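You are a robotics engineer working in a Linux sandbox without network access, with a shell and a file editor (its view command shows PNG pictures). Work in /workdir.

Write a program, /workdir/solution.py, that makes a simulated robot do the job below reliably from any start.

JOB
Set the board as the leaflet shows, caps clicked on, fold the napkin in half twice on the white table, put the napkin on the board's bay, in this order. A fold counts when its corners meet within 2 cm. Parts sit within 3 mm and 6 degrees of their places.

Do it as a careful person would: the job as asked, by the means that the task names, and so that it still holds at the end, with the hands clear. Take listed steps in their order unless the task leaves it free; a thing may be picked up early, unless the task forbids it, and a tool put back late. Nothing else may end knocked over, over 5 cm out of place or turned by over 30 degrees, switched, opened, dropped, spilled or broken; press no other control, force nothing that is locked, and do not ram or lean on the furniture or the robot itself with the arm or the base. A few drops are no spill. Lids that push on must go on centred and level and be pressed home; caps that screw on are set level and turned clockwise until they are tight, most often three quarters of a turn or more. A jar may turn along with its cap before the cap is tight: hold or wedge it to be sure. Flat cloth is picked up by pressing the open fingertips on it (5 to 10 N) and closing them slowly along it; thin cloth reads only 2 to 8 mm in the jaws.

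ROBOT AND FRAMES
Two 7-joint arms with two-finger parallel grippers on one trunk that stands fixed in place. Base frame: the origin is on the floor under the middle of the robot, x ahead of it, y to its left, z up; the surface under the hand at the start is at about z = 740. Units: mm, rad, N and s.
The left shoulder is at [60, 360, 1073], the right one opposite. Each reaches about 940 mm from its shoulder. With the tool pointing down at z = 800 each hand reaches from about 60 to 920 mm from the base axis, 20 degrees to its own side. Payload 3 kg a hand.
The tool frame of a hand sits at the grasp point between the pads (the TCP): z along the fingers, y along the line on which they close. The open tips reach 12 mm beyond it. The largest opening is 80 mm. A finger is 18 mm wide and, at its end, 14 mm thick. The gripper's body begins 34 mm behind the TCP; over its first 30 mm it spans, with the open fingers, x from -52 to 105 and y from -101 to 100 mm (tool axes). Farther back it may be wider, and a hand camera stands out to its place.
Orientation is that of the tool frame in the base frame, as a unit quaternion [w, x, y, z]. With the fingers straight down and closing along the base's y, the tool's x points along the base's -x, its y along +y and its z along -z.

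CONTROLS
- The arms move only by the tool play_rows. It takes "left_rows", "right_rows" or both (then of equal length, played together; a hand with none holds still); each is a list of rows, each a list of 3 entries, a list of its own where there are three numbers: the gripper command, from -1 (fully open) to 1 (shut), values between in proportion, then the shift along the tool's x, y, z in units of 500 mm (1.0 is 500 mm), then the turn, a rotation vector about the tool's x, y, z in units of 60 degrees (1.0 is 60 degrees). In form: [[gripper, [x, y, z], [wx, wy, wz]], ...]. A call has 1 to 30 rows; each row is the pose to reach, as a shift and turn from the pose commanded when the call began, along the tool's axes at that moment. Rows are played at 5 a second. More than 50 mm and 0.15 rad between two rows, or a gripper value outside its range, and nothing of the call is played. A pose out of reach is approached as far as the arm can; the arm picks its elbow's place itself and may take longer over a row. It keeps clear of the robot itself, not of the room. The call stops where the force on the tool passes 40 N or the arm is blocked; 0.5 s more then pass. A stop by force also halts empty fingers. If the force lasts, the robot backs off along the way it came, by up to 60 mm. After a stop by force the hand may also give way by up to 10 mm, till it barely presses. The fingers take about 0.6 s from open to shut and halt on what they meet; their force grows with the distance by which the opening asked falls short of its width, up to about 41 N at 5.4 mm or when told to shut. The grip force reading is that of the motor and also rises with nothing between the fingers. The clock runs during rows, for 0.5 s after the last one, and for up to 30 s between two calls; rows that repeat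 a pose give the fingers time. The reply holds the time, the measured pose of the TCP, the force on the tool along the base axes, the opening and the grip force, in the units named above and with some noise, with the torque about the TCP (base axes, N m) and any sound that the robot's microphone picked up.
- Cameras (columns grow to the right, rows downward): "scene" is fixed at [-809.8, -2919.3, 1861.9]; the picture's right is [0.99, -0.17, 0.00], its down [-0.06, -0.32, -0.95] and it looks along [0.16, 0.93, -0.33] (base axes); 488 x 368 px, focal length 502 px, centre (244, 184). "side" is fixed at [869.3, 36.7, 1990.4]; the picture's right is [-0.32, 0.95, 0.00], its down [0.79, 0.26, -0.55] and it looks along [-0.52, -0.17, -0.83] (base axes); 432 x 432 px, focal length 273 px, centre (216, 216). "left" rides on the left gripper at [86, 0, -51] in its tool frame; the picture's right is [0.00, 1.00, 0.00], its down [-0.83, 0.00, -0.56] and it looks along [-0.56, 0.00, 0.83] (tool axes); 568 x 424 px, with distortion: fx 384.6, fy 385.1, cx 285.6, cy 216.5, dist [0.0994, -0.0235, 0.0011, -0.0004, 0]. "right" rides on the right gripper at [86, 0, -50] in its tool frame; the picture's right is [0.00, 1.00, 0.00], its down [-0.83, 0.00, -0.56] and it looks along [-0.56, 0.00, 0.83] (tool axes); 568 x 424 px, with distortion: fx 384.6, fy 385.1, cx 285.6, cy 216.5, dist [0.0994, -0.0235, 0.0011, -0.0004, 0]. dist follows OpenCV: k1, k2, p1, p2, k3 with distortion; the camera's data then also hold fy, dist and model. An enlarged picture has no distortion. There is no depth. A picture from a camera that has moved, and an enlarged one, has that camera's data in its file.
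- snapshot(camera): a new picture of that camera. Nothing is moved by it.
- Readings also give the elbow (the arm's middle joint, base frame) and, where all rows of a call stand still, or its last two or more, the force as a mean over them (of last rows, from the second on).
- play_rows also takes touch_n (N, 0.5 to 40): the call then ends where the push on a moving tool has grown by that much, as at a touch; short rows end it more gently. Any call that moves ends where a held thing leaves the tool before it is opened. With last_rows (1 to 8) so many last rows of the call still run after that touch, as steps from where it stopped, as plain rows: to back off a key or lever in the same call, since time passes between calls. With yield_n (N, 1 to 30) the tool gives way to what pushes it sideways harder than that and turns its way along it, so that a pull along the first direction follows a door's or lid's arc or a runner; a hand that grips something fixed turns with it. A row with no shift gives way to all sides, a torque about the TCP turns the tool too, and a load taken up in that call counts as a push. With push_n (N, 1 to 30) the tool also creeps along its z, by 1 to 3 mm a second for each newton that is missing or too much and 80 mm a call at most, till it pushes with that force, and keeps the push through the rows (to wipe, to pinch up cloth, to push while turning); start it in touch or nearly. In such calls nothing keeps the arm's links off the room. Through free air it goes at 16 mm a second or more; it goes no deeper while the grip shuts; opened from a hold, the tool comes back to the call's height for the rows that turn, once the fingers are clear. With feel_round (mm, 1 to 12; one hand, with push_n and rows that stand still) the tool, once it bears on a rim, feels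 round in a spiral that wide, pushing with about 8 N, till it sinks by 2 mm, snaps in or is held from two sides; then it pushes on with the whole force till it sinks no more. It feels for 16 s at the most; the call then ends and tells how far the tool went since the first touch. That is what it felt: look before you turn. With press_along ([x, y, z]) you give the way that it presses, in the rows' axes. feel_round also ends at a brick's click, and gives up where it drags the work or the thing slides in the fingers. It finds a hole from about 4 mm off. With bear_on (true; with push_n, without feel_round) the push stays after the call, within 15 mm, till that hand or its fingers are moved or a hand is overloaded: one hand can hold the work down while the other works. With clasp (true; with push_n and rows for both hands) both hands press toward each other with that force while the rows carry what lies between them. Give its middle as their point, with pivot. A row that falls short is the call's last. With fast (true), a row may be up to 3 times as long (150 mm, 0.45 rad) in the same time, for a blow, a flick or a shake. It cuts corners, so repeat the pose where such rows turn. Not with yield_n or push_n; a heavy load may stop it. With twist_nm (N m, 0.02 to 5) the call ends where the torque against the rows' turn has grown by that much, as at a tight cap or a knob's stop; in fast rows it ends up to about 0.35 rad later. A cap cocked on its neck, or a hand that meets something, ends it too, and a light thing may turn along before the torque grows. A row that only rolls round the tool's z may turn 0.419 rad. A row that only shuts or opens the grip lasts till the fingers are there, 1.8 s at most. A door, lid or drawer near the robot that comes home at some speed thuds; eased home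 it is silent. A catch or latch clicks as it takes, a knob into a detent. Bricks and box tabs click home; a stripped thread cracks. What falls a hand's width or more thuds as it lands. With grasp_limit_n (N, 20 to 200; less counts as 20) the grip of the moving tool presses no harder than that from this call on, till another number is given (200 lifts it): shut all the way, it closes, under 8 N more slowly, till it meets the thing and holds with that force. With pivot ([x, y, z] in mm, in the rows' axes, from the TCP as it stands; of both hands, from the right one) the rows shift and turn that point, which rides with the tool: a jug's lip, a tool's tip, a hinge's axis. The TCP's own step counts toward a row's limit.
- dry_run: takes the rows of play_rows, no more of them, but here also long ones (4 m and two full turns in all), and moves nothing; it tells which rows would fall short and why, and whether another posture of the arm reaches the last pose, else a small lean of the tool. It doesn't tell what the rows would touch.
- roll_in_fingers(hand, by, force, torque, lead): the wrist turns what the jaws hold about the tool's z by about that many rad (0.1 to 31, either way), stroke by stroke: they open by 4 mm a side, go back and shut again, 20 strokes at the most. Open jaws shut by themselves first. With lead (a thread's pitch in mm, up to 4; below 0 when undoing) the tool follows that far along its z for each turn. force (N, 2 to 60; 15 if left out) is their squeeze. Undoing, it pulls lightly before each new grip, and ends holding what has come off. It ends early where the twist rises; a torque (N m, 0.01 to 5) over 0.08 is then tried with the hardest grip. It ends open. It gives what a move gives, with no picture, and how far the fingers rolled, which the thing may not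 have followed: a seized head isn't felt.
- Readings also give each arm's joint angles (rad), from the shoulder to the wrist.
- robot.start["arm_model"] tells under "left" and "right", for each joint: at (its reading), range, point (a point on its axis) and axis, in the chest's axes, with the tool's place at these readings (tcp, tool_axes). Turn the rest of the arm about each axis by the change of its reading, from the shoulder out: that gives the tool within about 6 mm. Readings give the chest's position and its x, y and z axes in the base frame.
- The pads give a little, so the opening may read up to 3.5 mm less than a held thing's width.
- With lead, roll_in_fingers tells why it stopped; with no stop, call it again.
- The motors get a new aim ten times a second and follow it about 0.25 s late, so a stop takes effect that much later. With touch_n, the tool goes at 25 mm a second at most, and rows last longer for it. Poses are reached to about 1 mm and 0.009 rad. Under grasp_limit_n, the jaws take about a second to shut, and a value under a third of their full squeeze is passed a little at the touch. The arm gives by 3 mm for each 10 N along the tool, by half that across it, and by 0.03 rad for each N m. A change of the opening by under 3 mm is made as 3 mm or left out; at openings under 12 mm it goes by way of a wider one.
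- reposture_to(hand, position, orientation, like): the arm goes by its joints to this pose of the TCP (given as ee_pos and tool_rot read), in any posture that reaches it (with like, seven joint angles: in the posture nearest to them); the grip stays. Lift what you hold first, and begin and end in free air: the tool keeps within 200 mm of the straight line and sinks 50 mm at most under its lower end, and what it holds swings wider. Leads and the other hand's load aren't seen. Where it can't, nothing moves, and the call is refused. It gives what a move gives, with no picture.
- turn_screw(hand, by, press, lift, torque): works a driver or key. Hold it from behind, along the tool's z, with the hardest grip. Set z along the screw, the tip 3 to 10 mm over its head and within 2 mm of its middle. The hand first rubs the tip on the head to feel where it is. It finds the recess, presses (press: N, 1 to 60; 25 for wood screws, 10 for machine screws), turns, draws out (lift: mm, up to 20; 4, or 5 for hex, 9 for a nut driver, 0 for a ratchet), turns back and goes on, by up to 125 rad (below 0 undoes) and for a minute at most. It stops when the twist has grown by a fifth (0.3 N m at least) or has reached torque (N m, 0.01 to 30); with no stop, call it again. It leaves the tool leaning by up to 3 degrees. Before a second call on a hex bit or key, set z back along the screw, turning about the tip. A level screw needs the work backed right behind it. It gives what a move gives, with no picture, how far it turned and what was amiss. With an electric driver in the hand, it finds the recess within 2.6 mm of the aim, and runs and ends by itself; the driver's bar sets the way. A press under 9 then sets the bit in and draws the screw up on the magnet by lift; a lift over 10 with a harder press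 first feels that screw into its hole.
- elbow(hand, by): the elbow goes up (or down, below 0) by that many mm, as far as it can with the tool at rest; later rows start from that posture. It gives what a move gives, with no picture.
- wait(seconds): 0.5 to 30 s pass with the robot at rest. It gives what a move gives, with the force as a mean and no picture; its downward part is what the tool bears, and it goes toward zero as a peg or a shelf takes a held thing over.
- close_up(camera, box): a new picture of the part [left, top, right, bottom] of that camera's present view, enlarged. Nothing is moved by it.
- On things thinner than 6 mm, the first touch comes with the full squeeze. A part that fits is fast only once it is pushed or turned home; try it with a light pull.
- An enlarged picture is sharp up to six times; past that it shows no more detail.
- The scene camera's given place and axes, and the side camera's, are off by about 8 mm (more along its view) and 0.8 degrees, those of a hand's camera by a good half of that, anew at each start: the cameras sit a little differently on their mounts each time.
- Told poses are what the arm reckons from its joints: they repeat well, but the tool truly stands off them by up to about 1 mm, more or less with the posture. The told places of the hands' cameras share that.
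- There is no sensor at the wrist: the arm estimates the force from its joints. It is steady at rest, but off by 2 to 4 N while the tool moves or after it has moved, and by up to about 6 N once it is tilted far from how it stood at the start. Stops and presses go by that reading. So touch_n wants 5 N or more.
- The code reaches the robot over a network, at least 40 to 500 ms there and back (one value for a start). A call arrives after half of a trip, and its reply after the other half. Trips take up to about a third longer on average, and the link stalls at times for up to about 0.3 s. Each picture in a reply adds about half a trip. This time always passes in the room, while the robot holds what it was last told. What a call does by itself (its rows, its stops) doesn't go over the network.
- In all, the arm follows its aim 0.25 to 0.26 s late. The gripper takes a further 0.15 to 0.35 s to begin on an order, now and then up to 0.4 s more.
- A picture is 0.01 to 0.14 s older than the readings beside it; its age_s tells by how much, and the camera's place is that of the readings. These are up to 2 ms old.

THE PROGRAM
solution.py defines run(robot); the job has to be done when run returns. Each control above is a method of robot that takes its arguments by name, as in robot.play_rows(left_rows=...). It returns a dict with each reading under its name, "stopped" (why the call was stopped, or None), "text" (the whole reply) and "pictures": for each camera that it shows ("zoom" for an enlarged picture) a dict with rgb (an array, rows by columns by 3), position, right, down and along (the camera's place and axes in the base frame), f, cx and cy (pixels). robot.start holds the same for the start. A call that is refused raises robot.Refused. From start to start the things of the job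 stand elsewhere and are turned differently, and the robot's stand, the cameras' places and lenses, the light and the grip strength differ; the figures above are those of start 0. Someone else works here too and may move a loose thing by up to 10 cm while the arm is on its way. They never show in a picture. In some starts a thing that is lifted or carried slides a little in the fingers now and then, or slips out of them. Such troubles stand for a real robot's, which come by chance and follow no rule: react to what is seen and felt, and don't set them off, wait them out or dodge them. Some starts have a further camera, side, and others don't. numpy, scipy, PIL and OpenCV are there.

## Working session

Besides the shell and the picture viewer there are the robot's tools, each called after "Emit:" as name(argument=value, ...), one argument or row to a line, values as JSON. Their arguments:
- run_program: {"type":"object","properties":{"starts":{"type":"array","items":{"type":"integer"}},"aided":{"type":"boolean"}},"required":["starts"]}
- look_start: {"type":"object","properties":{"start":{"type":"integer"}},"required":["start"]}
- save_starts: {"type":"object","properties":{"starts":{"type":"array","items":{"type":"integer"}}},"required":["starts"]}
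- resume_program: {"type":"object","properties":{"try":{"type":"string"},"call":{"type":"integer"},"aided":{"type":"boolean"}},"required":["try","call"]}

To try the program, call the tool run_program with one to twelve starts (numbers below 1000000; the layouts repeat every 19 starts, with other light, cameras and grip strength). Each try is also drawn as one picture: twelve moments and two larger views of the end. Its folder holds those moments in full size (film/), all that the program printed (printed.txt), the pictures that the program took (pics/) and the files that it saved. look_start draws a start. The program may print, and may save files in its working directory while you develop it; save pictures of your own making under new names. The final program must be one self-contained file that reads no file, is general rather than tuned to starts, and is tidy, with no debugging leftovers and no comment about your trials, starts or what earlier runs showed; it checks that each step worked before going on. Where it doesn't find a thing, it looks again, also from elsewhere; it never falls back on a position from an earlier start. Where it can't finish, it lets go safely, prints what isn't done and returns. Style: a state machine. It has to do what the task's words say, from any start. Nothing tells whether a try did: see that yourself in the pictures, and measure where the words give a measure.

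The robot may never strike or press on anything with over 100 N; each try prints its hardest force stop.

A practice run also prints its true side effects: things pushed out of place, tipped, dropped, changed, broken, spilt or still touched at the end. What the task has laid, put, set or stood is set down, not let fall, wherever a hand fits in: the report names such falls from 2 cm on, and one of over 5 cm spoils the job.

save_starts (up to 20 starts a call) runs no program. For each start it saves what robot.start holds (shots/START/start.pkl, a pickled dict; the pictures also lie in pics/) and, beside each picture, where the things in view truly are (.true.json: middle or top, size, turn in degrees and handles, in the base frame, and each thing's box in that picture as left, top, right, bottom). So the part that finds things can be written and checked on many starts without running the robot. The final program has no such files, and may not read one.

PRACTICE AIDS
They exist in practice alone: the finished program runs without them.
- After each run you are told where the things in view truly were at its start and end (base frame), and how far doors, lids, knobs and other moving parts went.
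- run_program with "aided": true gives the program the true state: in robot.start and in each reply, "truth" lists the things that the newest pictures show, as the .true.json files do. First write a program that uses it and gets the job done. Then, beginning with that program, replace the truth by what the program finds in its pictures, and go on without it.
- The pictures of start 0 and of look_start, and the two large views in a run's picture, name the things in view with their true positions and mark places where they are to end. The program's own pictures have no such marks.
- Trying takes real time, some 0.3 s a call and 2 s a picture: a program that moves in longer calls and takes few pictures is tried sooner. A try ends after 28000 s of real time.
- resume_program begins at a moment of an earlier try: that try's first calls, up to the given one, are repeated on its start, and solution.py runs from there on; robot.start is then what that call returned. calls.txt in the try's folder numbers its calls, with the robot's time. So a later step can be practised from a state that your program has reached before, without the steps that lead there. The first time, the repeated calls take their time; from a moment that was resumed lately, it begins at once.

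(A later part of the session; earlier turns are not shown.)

View /workdir/v/a1252.png

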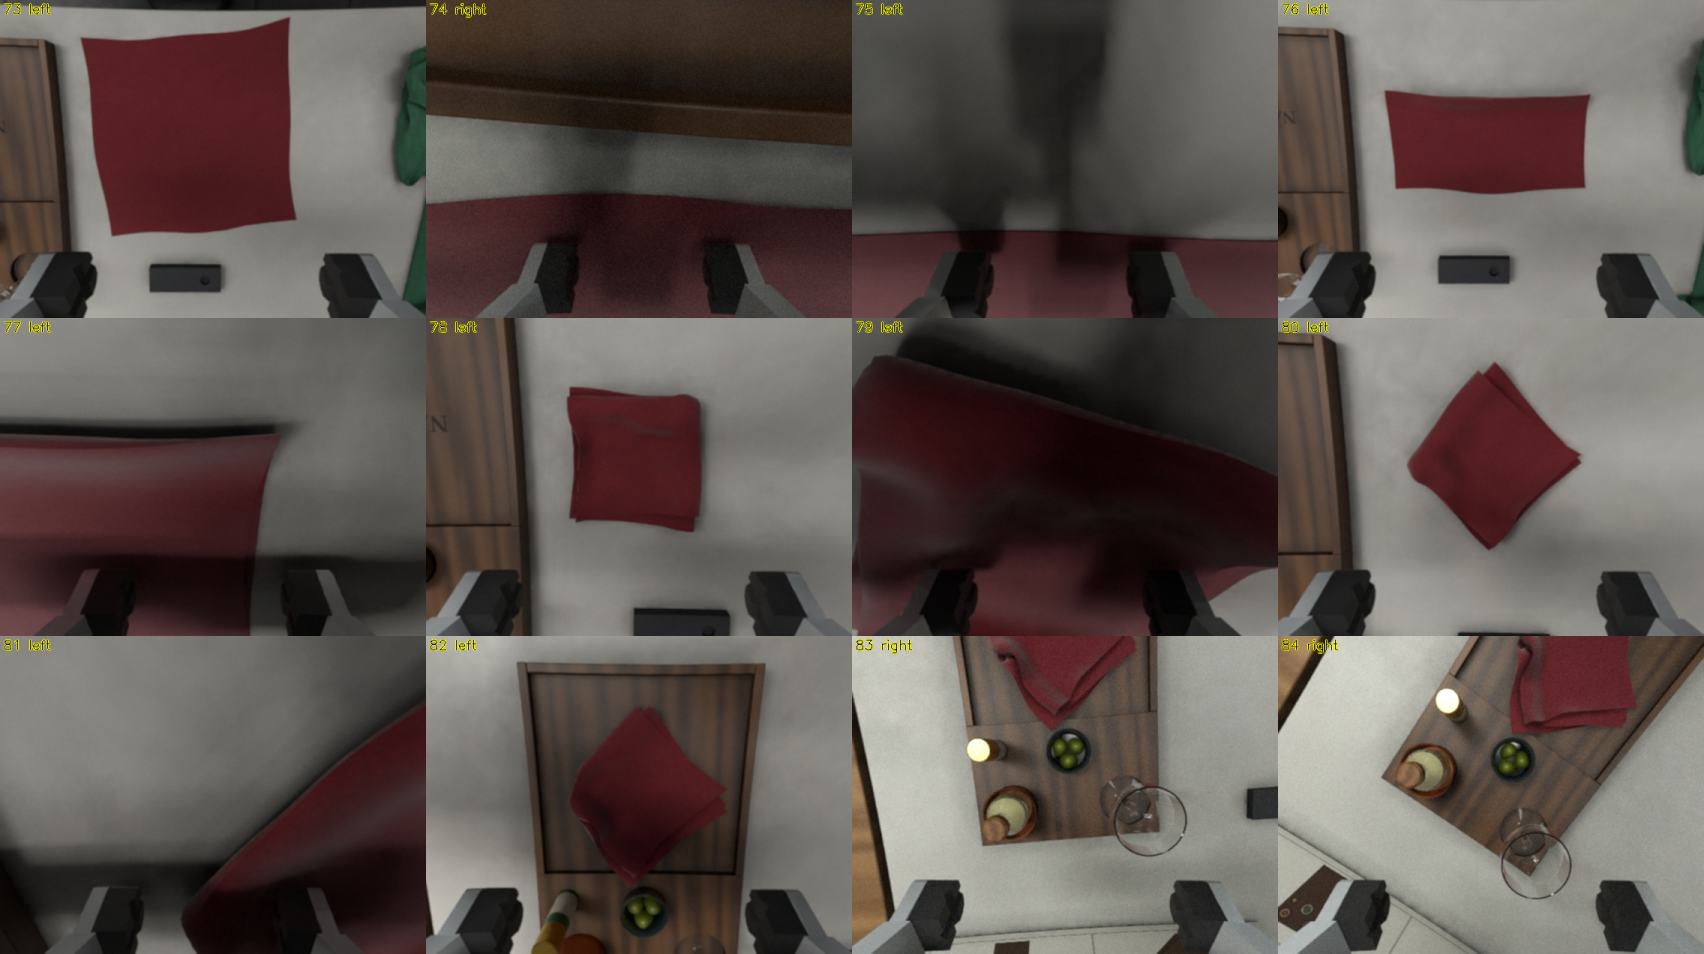

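View /workdir/v/a1239.png

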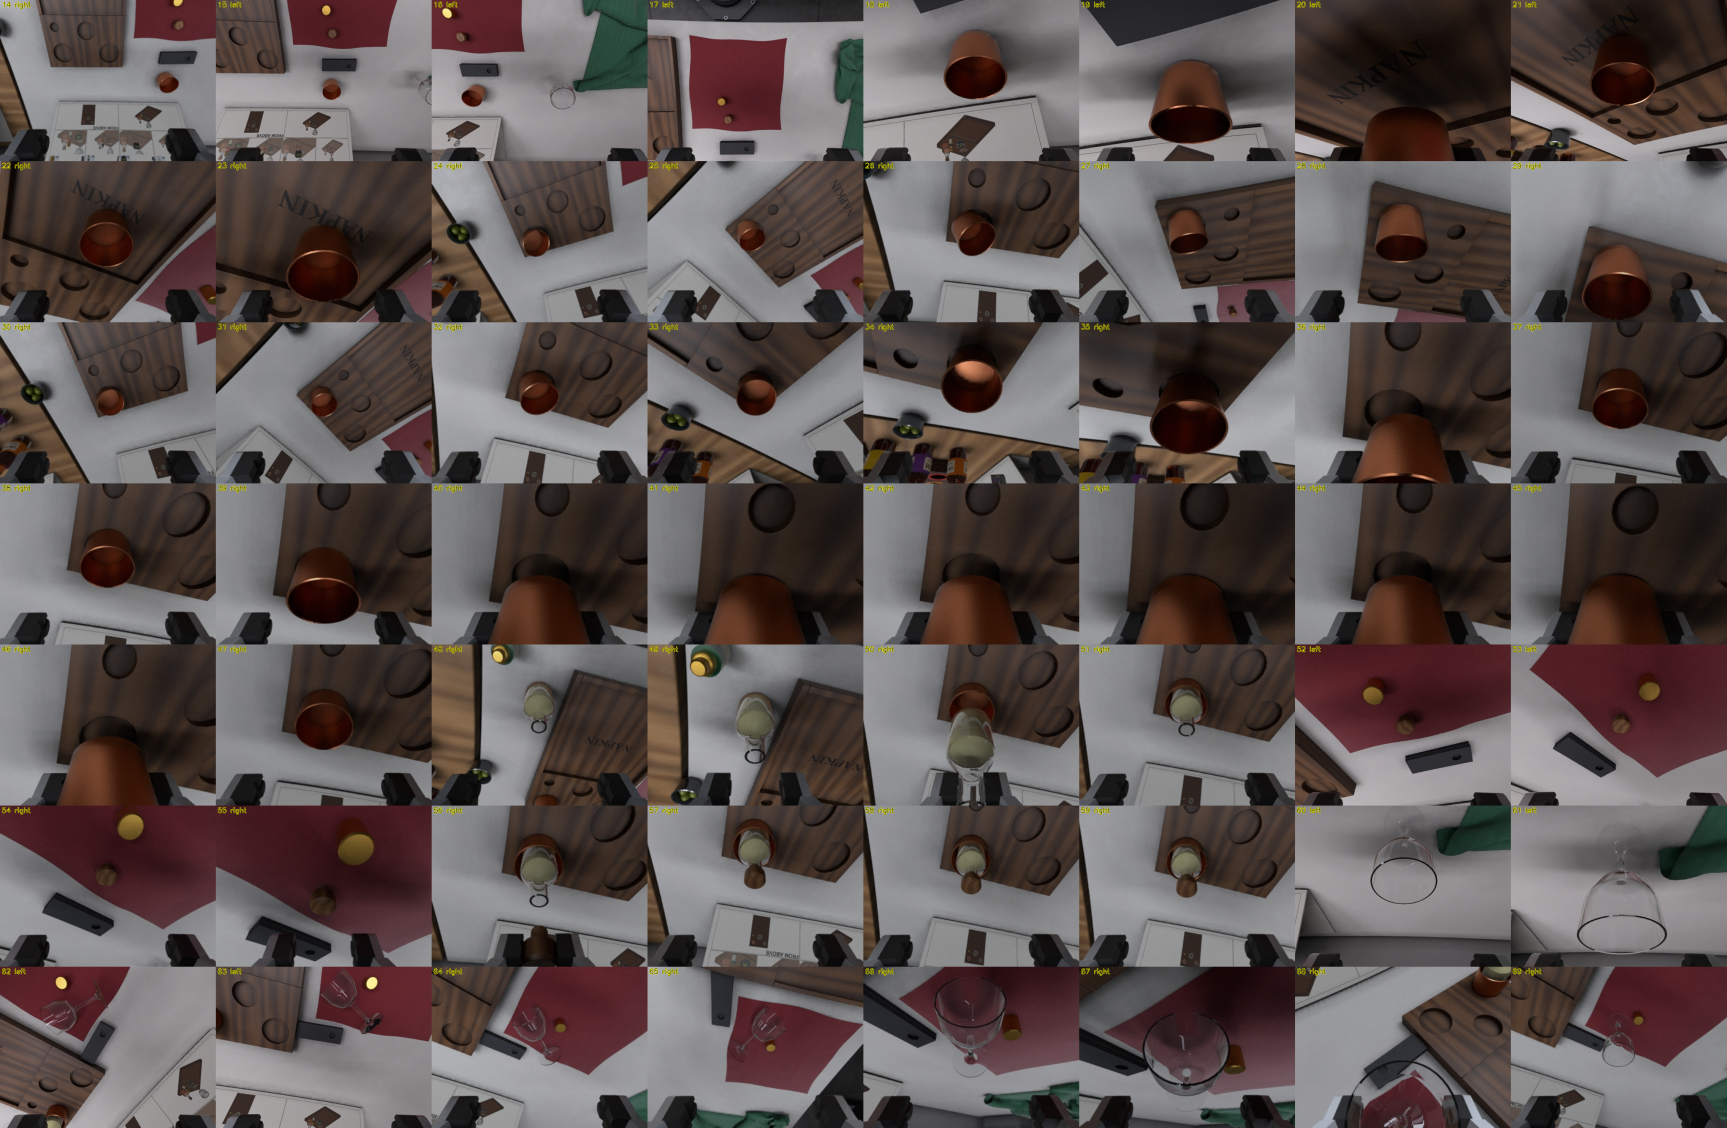

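```bash
cd /workdir; cat src/75_setting.py
```

```text
# ---------------------------------------------------------------- setting the board

RETRY_OFFSETS = [(0, 0), (0, 0), (-1.3, 0), (1.3, 0), (0, 1.3), (0, -1.3)]     # ahead of the hand, and to its left


@dataclass
class Plan:
    """How one hand takes a part and where it sets it down."""
    hand: str
    pick: np.ndarray
    put: np.ndarray
    goal: Place
    final: bool
    cost: float


def tilt_for(held, axis, yaw):
    """The tilt of the hand at which what it holds has that axis."""
    tilt = np.arctan2(-held.axis[0], -held.axis[2]) - np.arctan2(axis @ level(yaw), axis[2])
    return (np.degrees(tilt) + 180) % 360 - 180


def tips_depth(tilt):
    """How far the fingertips reach below the grasp point."""
    return 12 * np.cos(np.radians(tilt)) + 9 * abs(np.sin(np.radians(tilt)))


def in_tool_axes(place, pose):
    return Place((place.foot - pose[:3]) @ axes_of(pose), place.axis @ axes_of(pose))


def in_base_axes(held, pose):
    return Place(pose[:3] + axes_of(pose) @ held.foot, axes_of(pose) @ held.axis)


def pose_for(held, goal, yaw):
    """The pose of the hand that brings what it holds to the goal."""
    pose = pose_of(goal.foot, yaw, tilt_for(held, goal.axis, yaw))
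    return shifted(pose, -axes_of(pose) @ held.foot)


class Setting(Workplace):
    """The states that put the parts in their places."""

    def __init__(self, robot):
        super().__init__(robot)
        self.part = None
        self.plan = None
        self.origin = None      # where the part was taken from
        self.gripped = None     # the place of the part in the tool's axes as it was taken
        self.held = None        # the same as it is now
        self.doubtful = {"stopper", "cap"}      # parts of which it is not sure which way up they are
        self.awkward = set()    # parts that can only be taken high up, or with the hand leaning far
        self.guesses = []       # where the search has already thought to see the missing part
        self.trust = 0.0        # the evidence for the way in which the cap is taken to point

    def on_seat(self, views, hand, near):
        """Guesses for a part that may have fallen onto its seat, if that is near."""
        part, seat = self.part, self.seat_of(self.part).foot
        if norm((near - seat)[:2]) > 60 or (part.host and part.host not in self.home):
            return []
        return scan_seat(views, self.whites[hand], part, self.board, seat)

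    def best_guess(self, near):
        """Look round a point from two sides; returns the likeliest place of the missing part there, with its match."""
        part, hand = self.part, nearer_hand(near)
        views = [self.look(hand, near, 330, arm_heading(hand, near) + angle, -10) for angle in (-35, 35)]
        others = [obstacle for name, place in self.places.items() for obstacle in part_obstacles(PARTS[name], place)]
        others += [obstacle for obstacle in self.fixed if obstacle.slope]      # the leaflets show the parts too
        holes = [on_board(self.board, x, y) for x, y, size in RECESSES.values() if size < part.radius + 10]
        found = self.on_seat(views, hand, near)
        for score, place in scan(views, self.whites[hand], part, self.board, near, 140):
            score -= 0.08 * any(norm(place.foot - hole) < 15 for hole in holes)     # a recess looks alike
            free = all(obstacle.gaps(place.point(part.height / 2))[0] > 5 for obstacle in others)
            if free and not any(self.taken(view, part, place) for view in views):
                found.append((score, place))
        found = [(score - 0.06 * sum(norm(place.point(part.height / 2) - guess) < 20 for guess in self.guesses), place)
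                 for score, place in found]
        return max(found, key=lambda guess: guess[0], default=(0, None))

    def search(self):
        """Look closely for a missing part, standing or lying: first where it was last, then all over."""
        part = self.part
        spots = [on_board(self.board, x, y) for x in (150, -80) for y in (-170, 40, 250, 460)]
        if part.name in self.lost:
            last = self.lost[part.name]
            spots = [last] + sorted(spots, key=lambda spot: norm(spot[:2] - last[:2]))
        least = 0.17 if part.clear else 0.21
        for near in spots:
            score, place = self.best_guess(near)
            if least - 0.04 < score <= least and norm((place.point(part.height / 2) - near)[:2]) > 50:
                score, place = self.best_guess(place.point(part.height / 2))
            if score > least:
                self.guesses.append(place.point(part.height / 2))
                self.places[part.name] = place
                return self.examine
        self.guesses = []
        raise Failed(f"the {part.name} is nowhere to be seen")

    def examine(self):
        """Look at a part closely from two sides, to tell whether it stands, lies or is upside down."""
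        part, believed = self.part, self.places[self.part.name]
        middle = believed.point(part.height / 2)
        options = []
        for hand in HANDS:
            poses = [camera_pose(middle, 140 + part.height - tilt, yaw, tilt)
                     for yaw in free_yaws(hand, middle)[::2] for tilt in (5, 15, 25)]
            poses = self.ranked(hand, poses, OPEN, self.obstacles(), apart=65)
            options.append((sum(cost - 100 for cost, _ in poses), hand, [pose for _, pose in poses]))
        _, hand, poses = min(options, key=lambda option: option[0])
        self.doubtful.discard(part.name)
        self.awkward.discard(part.name)
        self.trust = 0.0
        if poses:
            views = [self.look_from(hand, pose) for pose in poses]
            found = scan(views, self.whites[hand], part, self.board, middle, 12 + part.height / 2)
            found += self.on_seat(views, hand, middle)
            if all(score < (0.17 if part.clear else 0.2) for score, _ in found):
                self.lose(part, self.lost.get(part.name, middle))
                raise Failed(f"the {part.name} is not where it was seen")
            self.places[part.name] = max(found, key=lambda guess: guess[0] + 0.025 * guess[1].axis @ believed.axis)[1]
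        return self.choose

    def pick_pose(self, part, yaw, tilt):
        """The pose in which the fingers hold the part where it is; they close across a leaning one."""
        place = self.places[part.name]
        if abs(place.axis[2]) < 0.99:
            yaw += (heading(place.axis) - yaw + 90) % 180 - 90
        point = place.point(part.grip_height if place.axis[2] > -0.9 else part.height / 3)
        point += 6 * (part.name in self.awkward and abs(place.axis[2]) >= 0.99) * UP
        return pose_of(vec(*point[:2], max(point[2], ground(self.board, point) + tips_depth(tilt) + 2.5)), yaw, tilt)

    def ranked(self, hand, poses, opening, obstacles, apart=50):
        """Of poses to come straight down to, the best few that differ, with their costs."""
        if not poses:
            return []
        gaps = clearance(carried(hand_points(opening), poses), obstacles)
        costs = np.maximum(0, 16 - gaps) ** 2 / 6
        for i, pose in enumerate(poses):
            costs[i] += abs(pose[3] - arm_heading(hand, pose)) / 15
            costs[i] += max(strain(hand, shifted(pose, z * UP), 30) for z in (0, 100)) / 3
        best = []
        for i in np.argsort(costs):
            new = all(abs(poses[i][3] - pose[3]) > apart for _, pose in best)
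            if new and gaps[i] > 2.5 and strain(hand, poses[i], -6 if self.awkward else 0) == 0:
                best.append((costs[i], poses[i]))
        return best[:2]

    def picks(self, hand, part, obstacles):
        """The ways in which a hand can take a part, with their costs."""
        place = self.places[part.name]
        yaws = free_yaws(hand, place.foot)
        tilts = (0, 7, 14, 21, 27, 34, -10, -20, -30, -39) if place.upright else range(-60, 31, 5)
        for tilt in range(-58, 45, 3) if part.name in self.awkward else tilts:
            poses = [self.pick_pose(part, yaw, tilt) for yaw in (yaws if abs(place.axis[2]) >= 0.99 else yaws[::9])]
            poses = [pose for pose in poses if yaws[0] <= pose[3] <= yaws[-1]]
            yield from self.ranked(hand, poses, min(OPEN, part.grip_width + 16), obstacles)

    def effort(self, part, seated=()):
        """About what it costs to take a part, once some others are seated."""
        obstacles, least = self.obstacles(part.name, seated), np.inf
        for cost, _ in (pick for hand in HANDS for pick in self.picks(hand, part, obstacles)):
            least = min(least, cost)
            if least < 20:
                break
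        return least

    def waiting(self):
        return [part for part in PARTS.values() if part.name not in self.home]

    def next_part(self):
        """The next part of the leaflet; but first one that is missing, or that the others are about to shut in."""
        waiting = self.waiting()
        missing = [part for part in waiting if part.name not in self.places]
        if missing:
            return missing[0]
        for i, part in enumerate(waiting):
            if self.places[part.name].upright and self.effort(part) == np.inf:
                self.awkward.add(part.name)
            later = self.effort(part, waiting[:i])
            if later > 30 and self.effort(part) < later - 10:
                return part
        return waiting[0]

    def free_spots(self):
        """Spots in the bay where the part can be set aside."""
        spots = [on_board(self.board, x, y, BAY_FLOOR) for x, y in BAY_SPOTS]
        others = [place.foot for name, place in self.places.items() if name != self.part.name]
        return [spot for spot in spots if all(norm((spot - foot)[:2]) > 65 for foot in others)][:2]

    def goals(self):
        """Where the part may be put, as (point, lean of its axis, cost, whether that is its place).

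        A part that has to be turned over need not be brought quite upright: its weight does the rest.
        """
        part, place = self.part, self.places[self.part.name]
        spots = self.free_spots()
        here = place.point(part.height / 2)
        here = vec(*here[:2], ground(self.board, here))
        goals = [(self.seat_of(part).foot, 0, 0, True)] * (part is self.waiting()[0])
        if place.upright:
            return goals + [(spot, 0, 22, False) for spot in spots if here[2] != BAY_FLOOR]
        if any(norm(here - on_board(self.board, x, y)) < radius + 5 for x, y, radius in RECESSES.values()):
            here = spots[0]
        for point, cost in ((here, 20), (spots[0], 25)):
            goals += [(point, lean, cost + abs(lean), False) for lean in part.steady * span(1, 0.25)]
        lying = [(spots[0], 90)] + [(here, 80)] * (max(part.slants) > 10)
        return goals + [(point, sign * lean, cost + lean - 90, False)
                        for point, cost in lying for sign in (-1, 1) for lean in (90, 100, 105, 110)]

    def put_pose(self, held, point, lean, yaw):
        """The pose that holds the part on a point with that lean; a lying part may have to drop a little."""
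        rest = self.part.resting(turn("z", yaw) @ turn("y", lean) @ UP)
        pose = pose_for(held, Place(point + rest.foot, rest.axis), yaw)
        return at_height(pose, max(pose[2], point[2] + tips_depth(pose[4]) + 4)) if abs(lean) >= 90 else pose

    def plans(self, hand):
        part, place = self.part, self.places[self.part.name]
        obstacles, goals = self.obstacles(without=part.name), self.goals()
        for pick_cost, pick in self.picks(hand, part, obstacles):
            held = in_tool_axes(place, pick)
            for point, lean, extra, final in goals:
                slant = self.put_pose(held, point, lean, 0)[4]
                if not (-40 < slant < 28 if final else -62 < slant < (45 if place.upright else 36)):
                    continue
                yaws = free_yaws(hand, point)[::1 if final else 3]
                puts = [self.put_pose(held, point, lean, yaw) for yaw in yaws]
                for cost, put in self.ranked(hand, puts, part.grip_width + 10, obstacles):
                    cost += pick_cost + extra + (0.3 if final or place.upright else 0.05) * abs(slant)
                    yield Plan(hand, pick, put, in_base_axes(held, put), final, cost)

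    def feasible(self, plan):
        self.make_room(plan.hand)
        over_pick, over_put = shifted(plan.pick, 80 * UP), shifted(plan.put, (self.part.depth + 30) * UP)
        return self.arms.can_follow(plan.hand, [over_pick, plan.pick, over_pick, over_put, plan.put])

    def best_plan(self):
        plans = sorted((plan for hand in HANDS for plan in self.plans(hand)), key=lambda plan: plan.cost)
        return next(filter(self.feasible, plans[:25]), None)

    def choose(self):
        """Take the next part and plan which hand moves it, and how."""
        if not self.surveyed:
            return self.find_board
        if not self.waiting():
            return self.check_board
        self.part = self.next_part()
        if self.part.name not in self.places:
            return self.search
        if self.part.name in self.doubtful:
            return self.examine
        self.tries[self.part.name] += 1
        if self.tries[self.part.name] > 12:
            return self.finish
        self.plan = self.best_plan()
        if self.plan is None and self.part.name not in self.awkward:
            self.awkward.add(self.part.name)
            self.plan = self.best_plan()
        return self.approach if self.plan else self.make_way

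    def make_way(self):
        """If another loose part is close to the one that no hand gets at, set that aside first."""
        blocked = self.part
        middle = self.places[blocked.name].point(blocked.height / 2)
        for part in self.waiting():
            foot = self.places[part.name].foot
            if part is not blocked and norm((foot - middle)[:2]) < 120 and ground(self.board, foot) != BAY_FLOOR:
                self.part = part
                if part.name in self.doubtful:
                    return self.examine
                self.plan = self.best_plan()
                if self.plan:
                    return self.approach
        self.part = blocked
        return self.fetch

    def rough_plans(self, hand):
        """Plans, each with an opening, to take a fallen part any way round and lay it in the bay."""
        part, place = self.part, self.places[self.part.name]
        middle, spot = place.point(part.height / 2), self.free_spots()[0]
        floor = float(ground(self.board, middle))
        obstacles = self.obstacles(without=part.name)
        for yaw in free_yaws(hand, middle)[::2]:
            along = abs(place.axis @ level(yaw + 90))
            opening = part.height * along + 2 * part.radius * np.sqrt(1 - along ** 2) + 9
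            over_rim = max(along, abs(place.axis[2])) > 0.95 and middle[2] > BOARD_TOP
            picks = [pose_of(vec(*middle[:2], max(middle[2], low + tips_depth(tilt) + 2.5)), yaw, tilt)
< truncated lines 288-329 >
... = [shifted(pose, -12 * axes_of(pose)[:, 2]) for pose in poses]
            poses = [pose for pose in poses if clearance(carried(hand_points(0), [pose]) + pull, obstacles)[0] > 2.5]
            options += [(cost + abs(pose[4]), hand, pose) for cost, pose in self.ranked(hand, poses, 0, obstacles)]
        if abs(place.axis[2]) > 0.5 or not options:
            self.lose(part, self.lost.get(part.name, top))
            raise Failed(f"no hand gets at the {part.name}")
        _, hand, pose = min(options, key=lambda option: option[0])
        self.travel(hand, shifted(pose, 90 * UP))
        arms.grip(hand, 0, 0)
        arms.move(hand, shifted(pose, 8 * UP), step=10)
        self.lose(part, top + pull / 2)
        if not arms.move(hand, shifted(pose, -5 * UP), step=1, touch_n=5):
            raise Failed(f"the {part.name} is not under the fingers")
        arms.shift(hand, pull, step=3, touch_n=12)
        arms.shift(hand, 45 * UP, step=8)
        return self.choose

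    def refresh(self, part, view, reach):
        """Measure a part's place again; returns whether it is still about there."""
        place = self.places[part.name]
        if abs(place.axis[2]) > 0.99:
            foot, score = fit_place(view, part, place.foot, place.axis, reach)
            axis = place.axis
        else:
            foot, axis, score = fit_pose([view], part, place.foot, place.axis, np.diag([reach, reach, 1]) / 3,
                                         [6 * UP], place.point(part.height / 2))
        there = score > part.least_match * (0.5 if part.height > 25 and not place.upright else 1)
        if there:
            self.places[part.name] = Place(foot, axis)
        return there

    def approach(self):
        """Hover over the part and see whether it is still there."""
        part, hand = self.part, self.plan.hand
        place = self.places[part.name]
        top = max(place.foot[2], place.point(part.height)[2])
        hover = at_height(self.plan.pick, max(top + 70, self.plan.pick[2] + 85))
        view = self.look_from(hand, pose_of(hover[:3], hover[3], max(hover[4], 0)))
        if not self.refresh(part, view, 9.0):
            self.lose(part, place.foot)
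            raise Failed(f"the {part.name} is not where it was seen")
        place = self.places[part.name]
        if part.name == "cap":
            self.trust += right_way_round(view, part, place)
            if self.trust < 0:
                self.trust = -self.trust
                self.places[part.name] = Place(place.point(part.height), -place.axis)
                return self.choose
        self.lost.pop(part.name, None)
        self.travel(hand, hover)
        return self.grasp

    def grasp(self):
        part, hand, arms = self.part, self.plan.hand, self.arms
        pick = self.pick_pose(part, *self.plan.pick[3:5])
        arms.openings[hand] = min(OPEN, part.grip_width + 16)
        arms.move(hand, shifted(pick, 42 * UP), shifted(pick, 42 * UP), step=25)
        place = self.places[part.name]
        there = self.refresh(part, self.view(hand), 3.0)
        pick = self.pick_pose(part, *pick[3:5])
        if not there or arms.move(hand, pick, step=5, touch_n=8):
            self.lose(part, place.foot)
            raise Failed(f"the {part.name} is not under the fingers")
        arms.grip(hand, 0, 0, grasp_limit_n=28)
        arms.clicked = False
        self.awkward.discard(part.name)
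        self.origin = self.places.pop(part.name)
        held = in_tool_axes(self.origin, arms.pose(hand))
        self.held = self.gripped = Place(held.foot * vec(1, 0, 1), unit(held.axis * vec(1, 0, 1)))
        if abs(arms.width(hand) + 1.5 - part.grip_width) > 5:
            raise Dropped(f"the fingers missed the {part.name}")
        return self.carry

    def depth(self):
        return self.part.depth if self.plan.final else 0.0

    def over_goal(self, height):
        goal = self.seat_of(self.part) if self.plan.final else self.plan.goal
        return shifted(pose_for(self.held, goal, self.plan.put[3]), height * UP)

    def move_held(self, *poses, **options):
        hand = self.plan.hand
        touched = self.arms.move(hand, *poses, **options)
        if self.arms.width(hand) < self.part.grip_width - 8:
            raise Dropped("it slipped out of the fingers")
        return touched

    def bulk(self):
        """Points on the hand and on the part that it holds, in the tool's axes."""
        ends = [self.held.point(height) + circle(self.held.axis, self.part.radius) for height in (0, self.part.height)]
        return np.concatenate([hand_points(self.arms.width(self.plan.hand)), *ends])

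    def carry(self):
        """Carry the part low and gently, so that little can happen to it."""
        hand, self.tries["seat"] = self.plan.hand, 0
        goal = self.over_goal(self.depth() + MARGIN)
        way = route(hand, self.arms.pose(hand), goal, self.bulk(), self.obstacles(), 0.8)
        self.move_held(way[0], step=8)
        self.move_held(*way[1:], way[-1], step=20)
        return self.align

    def align(self):
        """Over the seat: measure it, and how the part lies in the fingers, in one picture."""
        part, hand = self.part, self.plan.hand
        self.arms.settle(hand)
        view, now = self.view(hand), self.arms.pose(hand)
        board, _, share = fit_board([view], self.board, reaches=(4, 2, 1))
        if share < 0.4 and self.plan.final and not part.host:
            board, _, share = fit_board([view], self.board)
            if share < 0.3:
                self.surveyed = False
                raise Failed("the board is not where it was")
        if share > 0.4 and self.plan.final:
            self.board = board
        if part.host and self.plan.final:
            self.refresh(PARTS[part.host], view, 3.0)
        self.measure_hold(view, now)
        return self.set_down

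    def measure_hold(self, view, now):
        """Find how far the part has slid down in the fingers, then how it is shifted and turned in them."""
        part, place = self.part, in_base_axes(self.gripped, now)
        drop = np.argmax([fit_place(view, part, place.foot - drop * UP, place.axis, 1.5, 0.25)[1] - 0.05 * (drop > 0)
                          for drop in range(24)])
        side, foot = axes_of(now)[:, 1], place.foot - drop * UP
        ahead = np.cross(side, UP)
        firm, loose = (fit_pose([view], part, foot, place.axis, [along * ahead, 0.8 * side, along * UP],
                                [swing * side, 0.6 * ahead], now[:3]) for along, swing in ((0.25, 0.15), (2, 4)))
        margin = 0.0 if drop > 4 or self.tries["seat"] % 2 else 0.12
        foot, axis, _ = loose if loose[2] > firm[2] + margin else firm
        if max(firm[2], loose[2]) < 0.08:
            raise Failed(f"the {part.name} has turned in the fingers")
        self.held = in_tool_axes(Place(foot, axis), now)

    def aim(self, height, offset):
        """Come down in short steps to a height over the goal, evening out the arm's errors; tells of a touch."""
        hand = self.plan.hand
        for above, gain in ((12, 1.0), (6, 0.6), (0, 0.5), (0, 0.5), (0, 0.5)):
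            now, goal = self.arms.pose(hand), shifted(self.over_goal(height + above), offset)
            miss = in_base_axes(self.held, goal).foot - in_base_axes(self.held, now).foot
            if norm(miss[:2]) < 0.4 and abs(miss[2]) < 1.5:
                break
            target = goal if gain == 1 else shifted(now, miss * vec(gain, gain, 1))
            if self.move_held(target, target, step=10, touch_n=7):
                return True
        return False

    def set_down(self):
        """Lower the part till it touches; if it has not sunk into its seat, lift it and aim again."""
        part, hand, arms = self.part, self.plan.hand, self.arms
        tries, depth = self.tries["seat"], self.depth()
        offset = turn("z", self.plan.put[3]) @ vec(*RETRY_OFFSETS[tries], 0)
        touched = self.aim(depth + 3, offset)
        if depth > 25 and not touched:
            touched = self.aim(4, offset)
        if not touched:
            now = arms.pose(hand)
            slide = max(0.0, (in_base_axes(self.gripped, now).foot - in_base_axes(self.held, now).foot)[2])
            self.move_held(at_height(now, self.over_goal(-3 - slide)[2]), step=2, touch_n=5.5)
        if not self.plan.final or arms.clicked or self.has_sunk():
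            return self.release
        self.tries["seat"] += 1
        self.move_held(at_height(arms.pose(hand), self.over_goal(depth + MARGIN)[2]), step=6)
        if self.tries["seat"] < len(RETRY_OFFSETS):
            return self.align
        raise Failed(f"the {part.name} does not go into its place")

    def has_sunk(self):
        """Whether the part has touched down in its seat. If the hand is too high, it is on the rim or has slid."""
        part, hand = self.part, self.plan.hand
        now = self.arms.pose(hand)
        short = in_base_axes(self.gripped, now).foot[2] - part.seat_z
        if short < 5:
            return True
        view, place = self.view(hand), in_base_axes(self.held, now)
        inside, on_rim, *elsewhere = (fit_place(view, part, vec(*place.foot[:2], part.seat_z + z), place.axis, 2.4)[1]
                                      for z in (0, min(part.depth, short), *np.arange(short, 4, -2)))
        return inside > max(on_rim + 0.04, 0.85 * max(elsewhere), 0.2)

    def let_go(self, hand, rise):
        self.arms.grip(hand, *[min(OPEN, self.arms.width(hand) + 12)] * 2)
        self.held = None
        self.arms.shift(hand, rise * UP, step=10)

    def release(self):
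        part, hand = self.part, self.plan.hand
        place = self.places[part.name] = self.seat_of(part) if self.plan.final else self.plan.goal
        self.lost.pop(part.name, None)
        self.guesses = []
        self.let_go(hand, 42)
        if place.axis[2] > 0.999:
            return self.inspect
        self.doubtful.add(part.name)
        return self.choose

    def stays(self, part):
        """Rise over a part that has been let go and measure its place; returns whether it is still about there."""
        hand = self.plan.hand
        self.arms.openings[hand] = OPEN
        self.arms.shift(hand, 35 * UP)
        self.arms.settle(hand)
        return self.refresh(part, self.view(hand), 6.0)

    def inspect(self):
        """See that the part has stayed where it was put."""
        part = self.part
        meant = self.places[part.name]
        if not self.stays(part):
            self.lose(part, meant.foot)
            raise Failed(f"the {part.name} did not stay where it was put")
        miss = norm(self.places[part.name].foot - meant.foot)
        allowed = 1.5 if part.name == "carafe" and self.tries[part.name] < 3 else 2.8
        if self.plan.final and (miss < allowed or self.arms.clicked):
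            if part.click_force and not self.arms.clicked:
                return self.press
            self.home.append(part.name)
            if part.host == "carafe":
                return self.centre_carafe
        return self.choose

    def centre_carafe(self):
        """If the stopper has pushed the carafe aside, lift the two a little and set them in the middle of the cup."""
        stopper, hand, arms = self.part, self.plan.hand, self.arms
        place = self.places[stopper.name]
        goal = Place(vec(*self.seat_of(PARTS["carafe"]).foot[:2], place.foot[2]), UP)
        self.tries["centre"] += 1
        if norm(goal.foot - place.foot) < 1.8 or self.tries["centre"] > 3:
            return self.choose
        pick = self.pick_pose(stopper, *arms.pose(hand)[3:5])
        arms.openings[hand] = stopper.grip_width + 16
        arms.move(hand, shifted(pick, 30 * UP), step=25)
        if arms.move(hand, pick, pick, step=5, touch_n=8):
            raise Failed("the stopper is not under the fingers")
        arms.grip(hand, 0, 0, grasp_limit_n=28)
        held = in_tool_axes(place, arms.pose(hand))
        put = pose_for(Place(held.foot * vec(1, 0, 1), held.axis), goal, pick[3])
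        arms.move(hand, shifted(arms.pose(hand), 4 * UP), *[shifted(put, 4 * UP)] * 2, step=2)
        arms.move(hand, shifted(put, -3 * UP), step=1, touch_n=5.5)
        self.let_go(hand, 42)
        self.places[stopper.name] = goal
        self.places["carafe"] = self.seat_of(PARTS["carafe"])
        return self.centre_carafe if self.stays(stopper) else self.choose

    def press(self):
        """Press the stopper or the cap with the shut fingers till it clicks."""
        part, arms = self.part, self.arms
        tips = self.places[part.name].point(part.height + 12.5)
        options = [(cost + 5 * (hand != self.plan.hand), hand, pose) for hand in HANDS for cost, pose in self.ranked(
            hand, [pose_of(tips, yaw) for yaw in free_yaws(hand, tips)], 0, self.obstacles(without=part.name))]
        if not options:
            raise Failed(f"no hand can press the {part.name}")
        _, hand, pose = min(options, key=lambda option: option[0])
        self.plan.hand = hand
        self.travel(hand, shifted(pose, 45 * UP))
        arms.grip(hand, 0, 0)
        arms.move(hand, shifted(pose, 8 * UP), step=10)
        arms.move(hand, shifted(pose, -2 * UP), step=2, touch_n=5.5)
        for force in (part.click_force, part.click_force + 4, 30):
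            arms.grip(hand, *[0] * 10, push_n=force)
            if arms.clicked:
                break
        arms.shift(hand, (0.55 * force + 30) * UP, step=8)
        if not arms.clicked:
            raise Failed(f"the {part.name} did not click")
        return self.inspect

    def check_board(self):
        """See from above that all parts still stand in their places."""
        middle = on_board(self.board, 95, 0)
        views = [self.look("right", middle, 340, arm_heading("right", middle) + angle) for angle in (-20, 20)]
        hosts = [part.host for part in PARTS.values() if part.click_force]
        for part in PARTS.values():
            seat = self.places[part.name].foot
            fits = [fit_place(view, part, seat, reach=5.0) for view in views]
            if part.name not in hosts and not any(norm(foot - seat) < 3.5 and score > 0.2 for foot, score in fits):
                self.home.remove(part.name)
                self.lose(part, seat)
                raise Failed(f"the {part.name} has left its place")
        return self.finish if "napkin" in self.home else self.look_at_napkin

    def put_back(self):
        """Get rid of a part that the fingers still hold: where it came from, or else straight down."""
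        plan, arms = self.plan, self.arms
        if self.origin and plan.goal is not self.origin:
            self.plan = Plan(plan.hand, plan.pick, plan.pick, self.origin, False, 0)
            return self.carry
        self.origin = None
        arms.move(plan.hand, at_height(arms.pose(plan.hand), TABLE + 14), step=5, touch_n=6)
        self.lose(self.part, in_base_axes(self.held, arms.pose(plan.hand)).foot)
        self.let_go(plan.hand, 60)
        return self.choose
```

```bash
cd /workdir; cat src/50_room.py; ls runs/060_start1239/pics | grep png | sed -n 62,72p; grep -n "" runs/060_start1239/calls.txt | sed -n 1,3p
```

```text
# ---------------------------------------------------------------- keeping clear

LEAFLET_WIDTH = 420.0
MARGIN = 27.0       # kept on the way; it also covers a part that slides down in the fingers


@dataclass
class Obstacle:
    """An upright oblong with rounded corners; with no size of its own it is a cylinder, with a slope a tent."""
    middle: np.ndarray
    top: float
    half: tuple = (0.0, 0.0)
    angle: float = 0.0
    radius: float = 0.0
    caution: float = 1.0    # the share of the usual margin that is kept from it
    slope: float = 0.0

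    def gaps(self, points):
        """How far the points lie beside it, and how far above it."""
        local = abs((points[..., :2] - self.middle[:2]) @ turn("z", self.angle)[:2, :2])
        out = local - self.half
        beside = norm(np.maximum(out, 0)) + np.minimum(out.max(-1), 0) - self.radius
        return beside, points[..., 2] - self.top + self.slope * local[..., 0]

    def distance(self, points):
        beside, above = self.gaps(points)
        return np.maximum(beside, above / np.hypot(1, self.slope)) / self.caution

    def lift(self, points):
        """How far each point must rise to pass it safely."""
        beside, above = self.gaps(points)
        rise = np.minimum(MARGIN * np.hypot(1, self.slope) - above, self.top + MARGIN - points[..., 2])
        return np.where(beside < MARGIN * self.caution, rise, -np.inf)


def board_obstacles(board):
    blocks = [(0, 0, BAY_FLOOR, BOARD_HALF), (99, 0, BOARD_TOP, (68.5, 105)), (-164, 0, BOARD_TOP, (4, 105)),
              (0, 101, BOARD_TOP, (167, 4)), (0, -101, BOARD_TOP, (167, 4))]
    return [Obstacle(on_board(board, x, y), top, half, board[2], caution=0.5) for x, y, top, half in blocks]


def part_obstacles(part, place):
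    """Cylinders that hold a part; if it stands, one for each stretch of it that is wider than all above."""
    if not place.upright:
        points = [place.point(height) for height in np.linspace(0, part.height, 5)]
        return [Obstacle(point, point[2] + part.radius, radius=part.radius) for point in points]
    found, widest = [], 0.0
    for (r0, _), (r1, top) in reversed(list(zip(part.profile, part.profile[1:]))):
        if max(r0, r1) > widest:
            widest = max(r0, r1)
            found.append(Obstacle(place.foot, place.foot[2] + top, radius=widest))
    return found


def hand_points(opening):
    """Points on the gripper's fingers, body, camera and wrist, in the tool's axes."""
    points = [grid([-9, 0, 9], vec(-1, 1) * (opening / 2 + out), [z])
              for z, thick in ((12, 14), (-5, 14), (-22, 26)) for out in (2, 8, thick)]
    points += [grid([-half, 0, half], span(101, 101 / 8), [z]) for z, half in ((-34, 20), (-60, 26), (-95, 31))]
    points += [grid([-52, -38], [-17, 0, 17], [-42, -78]), grid([74, 91, 108], [-13, 0, 13], [-43, -78]),
               grid([40, 57], [0], [-75]), grid([0], [-95, 95], [-120, -155])]
    points += [55 * level(angle)[None] + vec(0, 0, z) for angle in range(0, 360, 30) for z in (-105, -170, -240)]
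    return np.concatenate(points)


def clearance(points, obstacles):
    """The least distance from the obstacles of each set of points (the last axis but one)."""
    return np.min([obstacle.distance(points).min(-1) for obstacle in obstacles], 0)


def carried(points, poses):
    """Points in the tool's axes, at each of the poses."""
    return np.array([pose[:3] + points @ axes_of(pose).T for pose in poses])


def route(hand, start, goal, points, obstacles, slope):
    """Poses that take the hand over the obstacles as low as is safe, climbing no steeper than slope."""
    routes = []
    for back in (0, 60, 130):
        corners = [shifted(pose, (-back, 0, 0)) for pose in (start, goal)] if back else []
        poses = np.array([start] + in_steps({hand: start}, {hand: corners + [goal]}, 19)[0][hand])
        placed = carried(points, poses)
        least = poses[:, 2] + np.max([obstacle.lift(placed).max(-1) for obstacle in obstacles], 0)
        least[[0, -1]] = np.maximum(least[[0, -1]], (start[2], goal[2]))
        way = np.r_[0, np.cumsum(norm(np.diff(poses[:, :2], axis=0)))]
        poses[:, 2] = (least - slope * abs(way[:, None] - way)).max(1)
        routes.append((poses[:, 2].max() + 0.6 * back + 20 * max(strain(hand, pose, 0) for pose in poses), poses))
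    poses = min(routes, key=lambda way: way[0])[1]
    bends = [i for i in range(1, len(poses) - 1) if norm(poses[i - 1] - 2 * poses[i] + poses[i + 1]) > 0.5]
    return [poses[0], *poses[bends], poses[-1], goal]


def coloured_obstacles(views, whites, colour, xs, ys, top, least_area):
    """Low things of one colour lying on the table, each as an oblong."""
    votes, seen = 0.0, 0.0
    for view, white in zip(views, whites):
        mask, valid = view.flat(colour_mask(view, white, colour), xs, ys, (TABLE + top) / 2)
        votes, seen = votes + mask * valid, seen + valid
    step = xs[1] - xs[0]
    mask = cv2.morphologyEx(np.uint8(votes > 0.6 * seen), cv2.MORPH_OPEN, np.ones((int(16 / step),) * 2))
    obstacles = []
    for outline in cv2.findContours(mask, cv2.RETR_EXTERNAL, cv2.CHAIN_APPROX_NONE)[0]:
        if cv2.contourArea(outline) * step ** 2 > least_area:
            middle, size, angle = cv2.minAreaRect(np.float32(np.c_[xs[outline[:, 0, 1]], ys[outline[:, 0, 0]]]))
            obstacles.append(Obstacle(vec(*middle), top, tuple(vec(*size) / 2), angle))
    return obstacles


def leaflet_foot(views, board):
    """The middle and heading of the long dark line on which the leaflet stands behind the board, or None."""
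    step = 2.0
    xs, ys = board[0] + np.arange(100, 560, step), board[1] + span(460, step)
    votes, seen = 0.0, 0.0
    for view in views:
        shade = np.log(cv2.GaussianBlur(view.rgb.mean(2), (0, 0), 0.7) + 10)
        lines = cv2.morphologyEx(shade, cv2.MORPH_BLACKHAT, np.ones((7, 7)))
        lines, valid = view.flat(cv2.dilate(np.tanh(5 * lines), np.ones((3, 3))), xs, ys, TABLE + 1)
        votes, seen = votes + lines * valid, seen + valid
    lines = np.float32(votes / np.maximum(seen, 1))
    angles, aheads, asides = span(16, 0.5), np.arange(BOARD_HALF[0] + 10, 440, step), span(440, step)
    local = grid(aheads, asides).reshape(len(aheads), len(asides), 2)
    cells = ((board[:2] + local @ turn("z", angle)[:2, :2].T - vec(xs[0], ys[0])) / step for angle in angles)
    scores = np.array([cv2.blur(sample(lines, cell[..., ::-1]), (int(LEAFLET_WIDTH / step) + 1, 1)) for cell in cells])
    scores[:, 6:] -= scores[:, :-6].copy()
    scores[:, :6] = scores[:, :, abs(asides - 50) > 120] = 0
    by_distance = scores.max((0, 2))
    if by_distance.max() < 0.15:
        return None
    nearest = int(np.argmax(by_distance > 0.75 * by_distance.max()))
    k, i, j = np.unravel_index(scores[:, nearest:nearest + 4].argmax(), scores[:, nearest:nearest + 4].shape)
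    return vec(*on_board(vec(*board[:2], angles[k]), *local[nearest + i, j])[:2], angles[k])


def leaflet_obstacle(foot, spare):
    """A leaflet is a tent that leans back from its foot."""
    middle = vec(*foot[:2], 0) + 96 * level(foot[2])
    return Obstacle(middle, TABLE + 275, (100, LEAFLET_WIDTH / 2 + spare), foot[2], slope=2.75)


304_right.png
314_right.png
324_right.png
330_left.png
333_left.png
342_left.png
345_left.png
350_right.png
353_right.png
358_right.png
361_right.png
1:1 1.1 s play_rows
2:2 2.0 s play_rows
3:3 4.7 s play_rows
```

```bash
cd /workdir; python pz.py 060_start1239 3 0.9 60 66; ls runs/060_start1239/film
```

```text
00_0s.png
01_38s.png
02_81s.png
03_109s.png
04_164s.png
05_246s.png
06_353s.png
07_495s.png
08_692s.png
09_810s.png
10_947s.png
11_1063s.png
```

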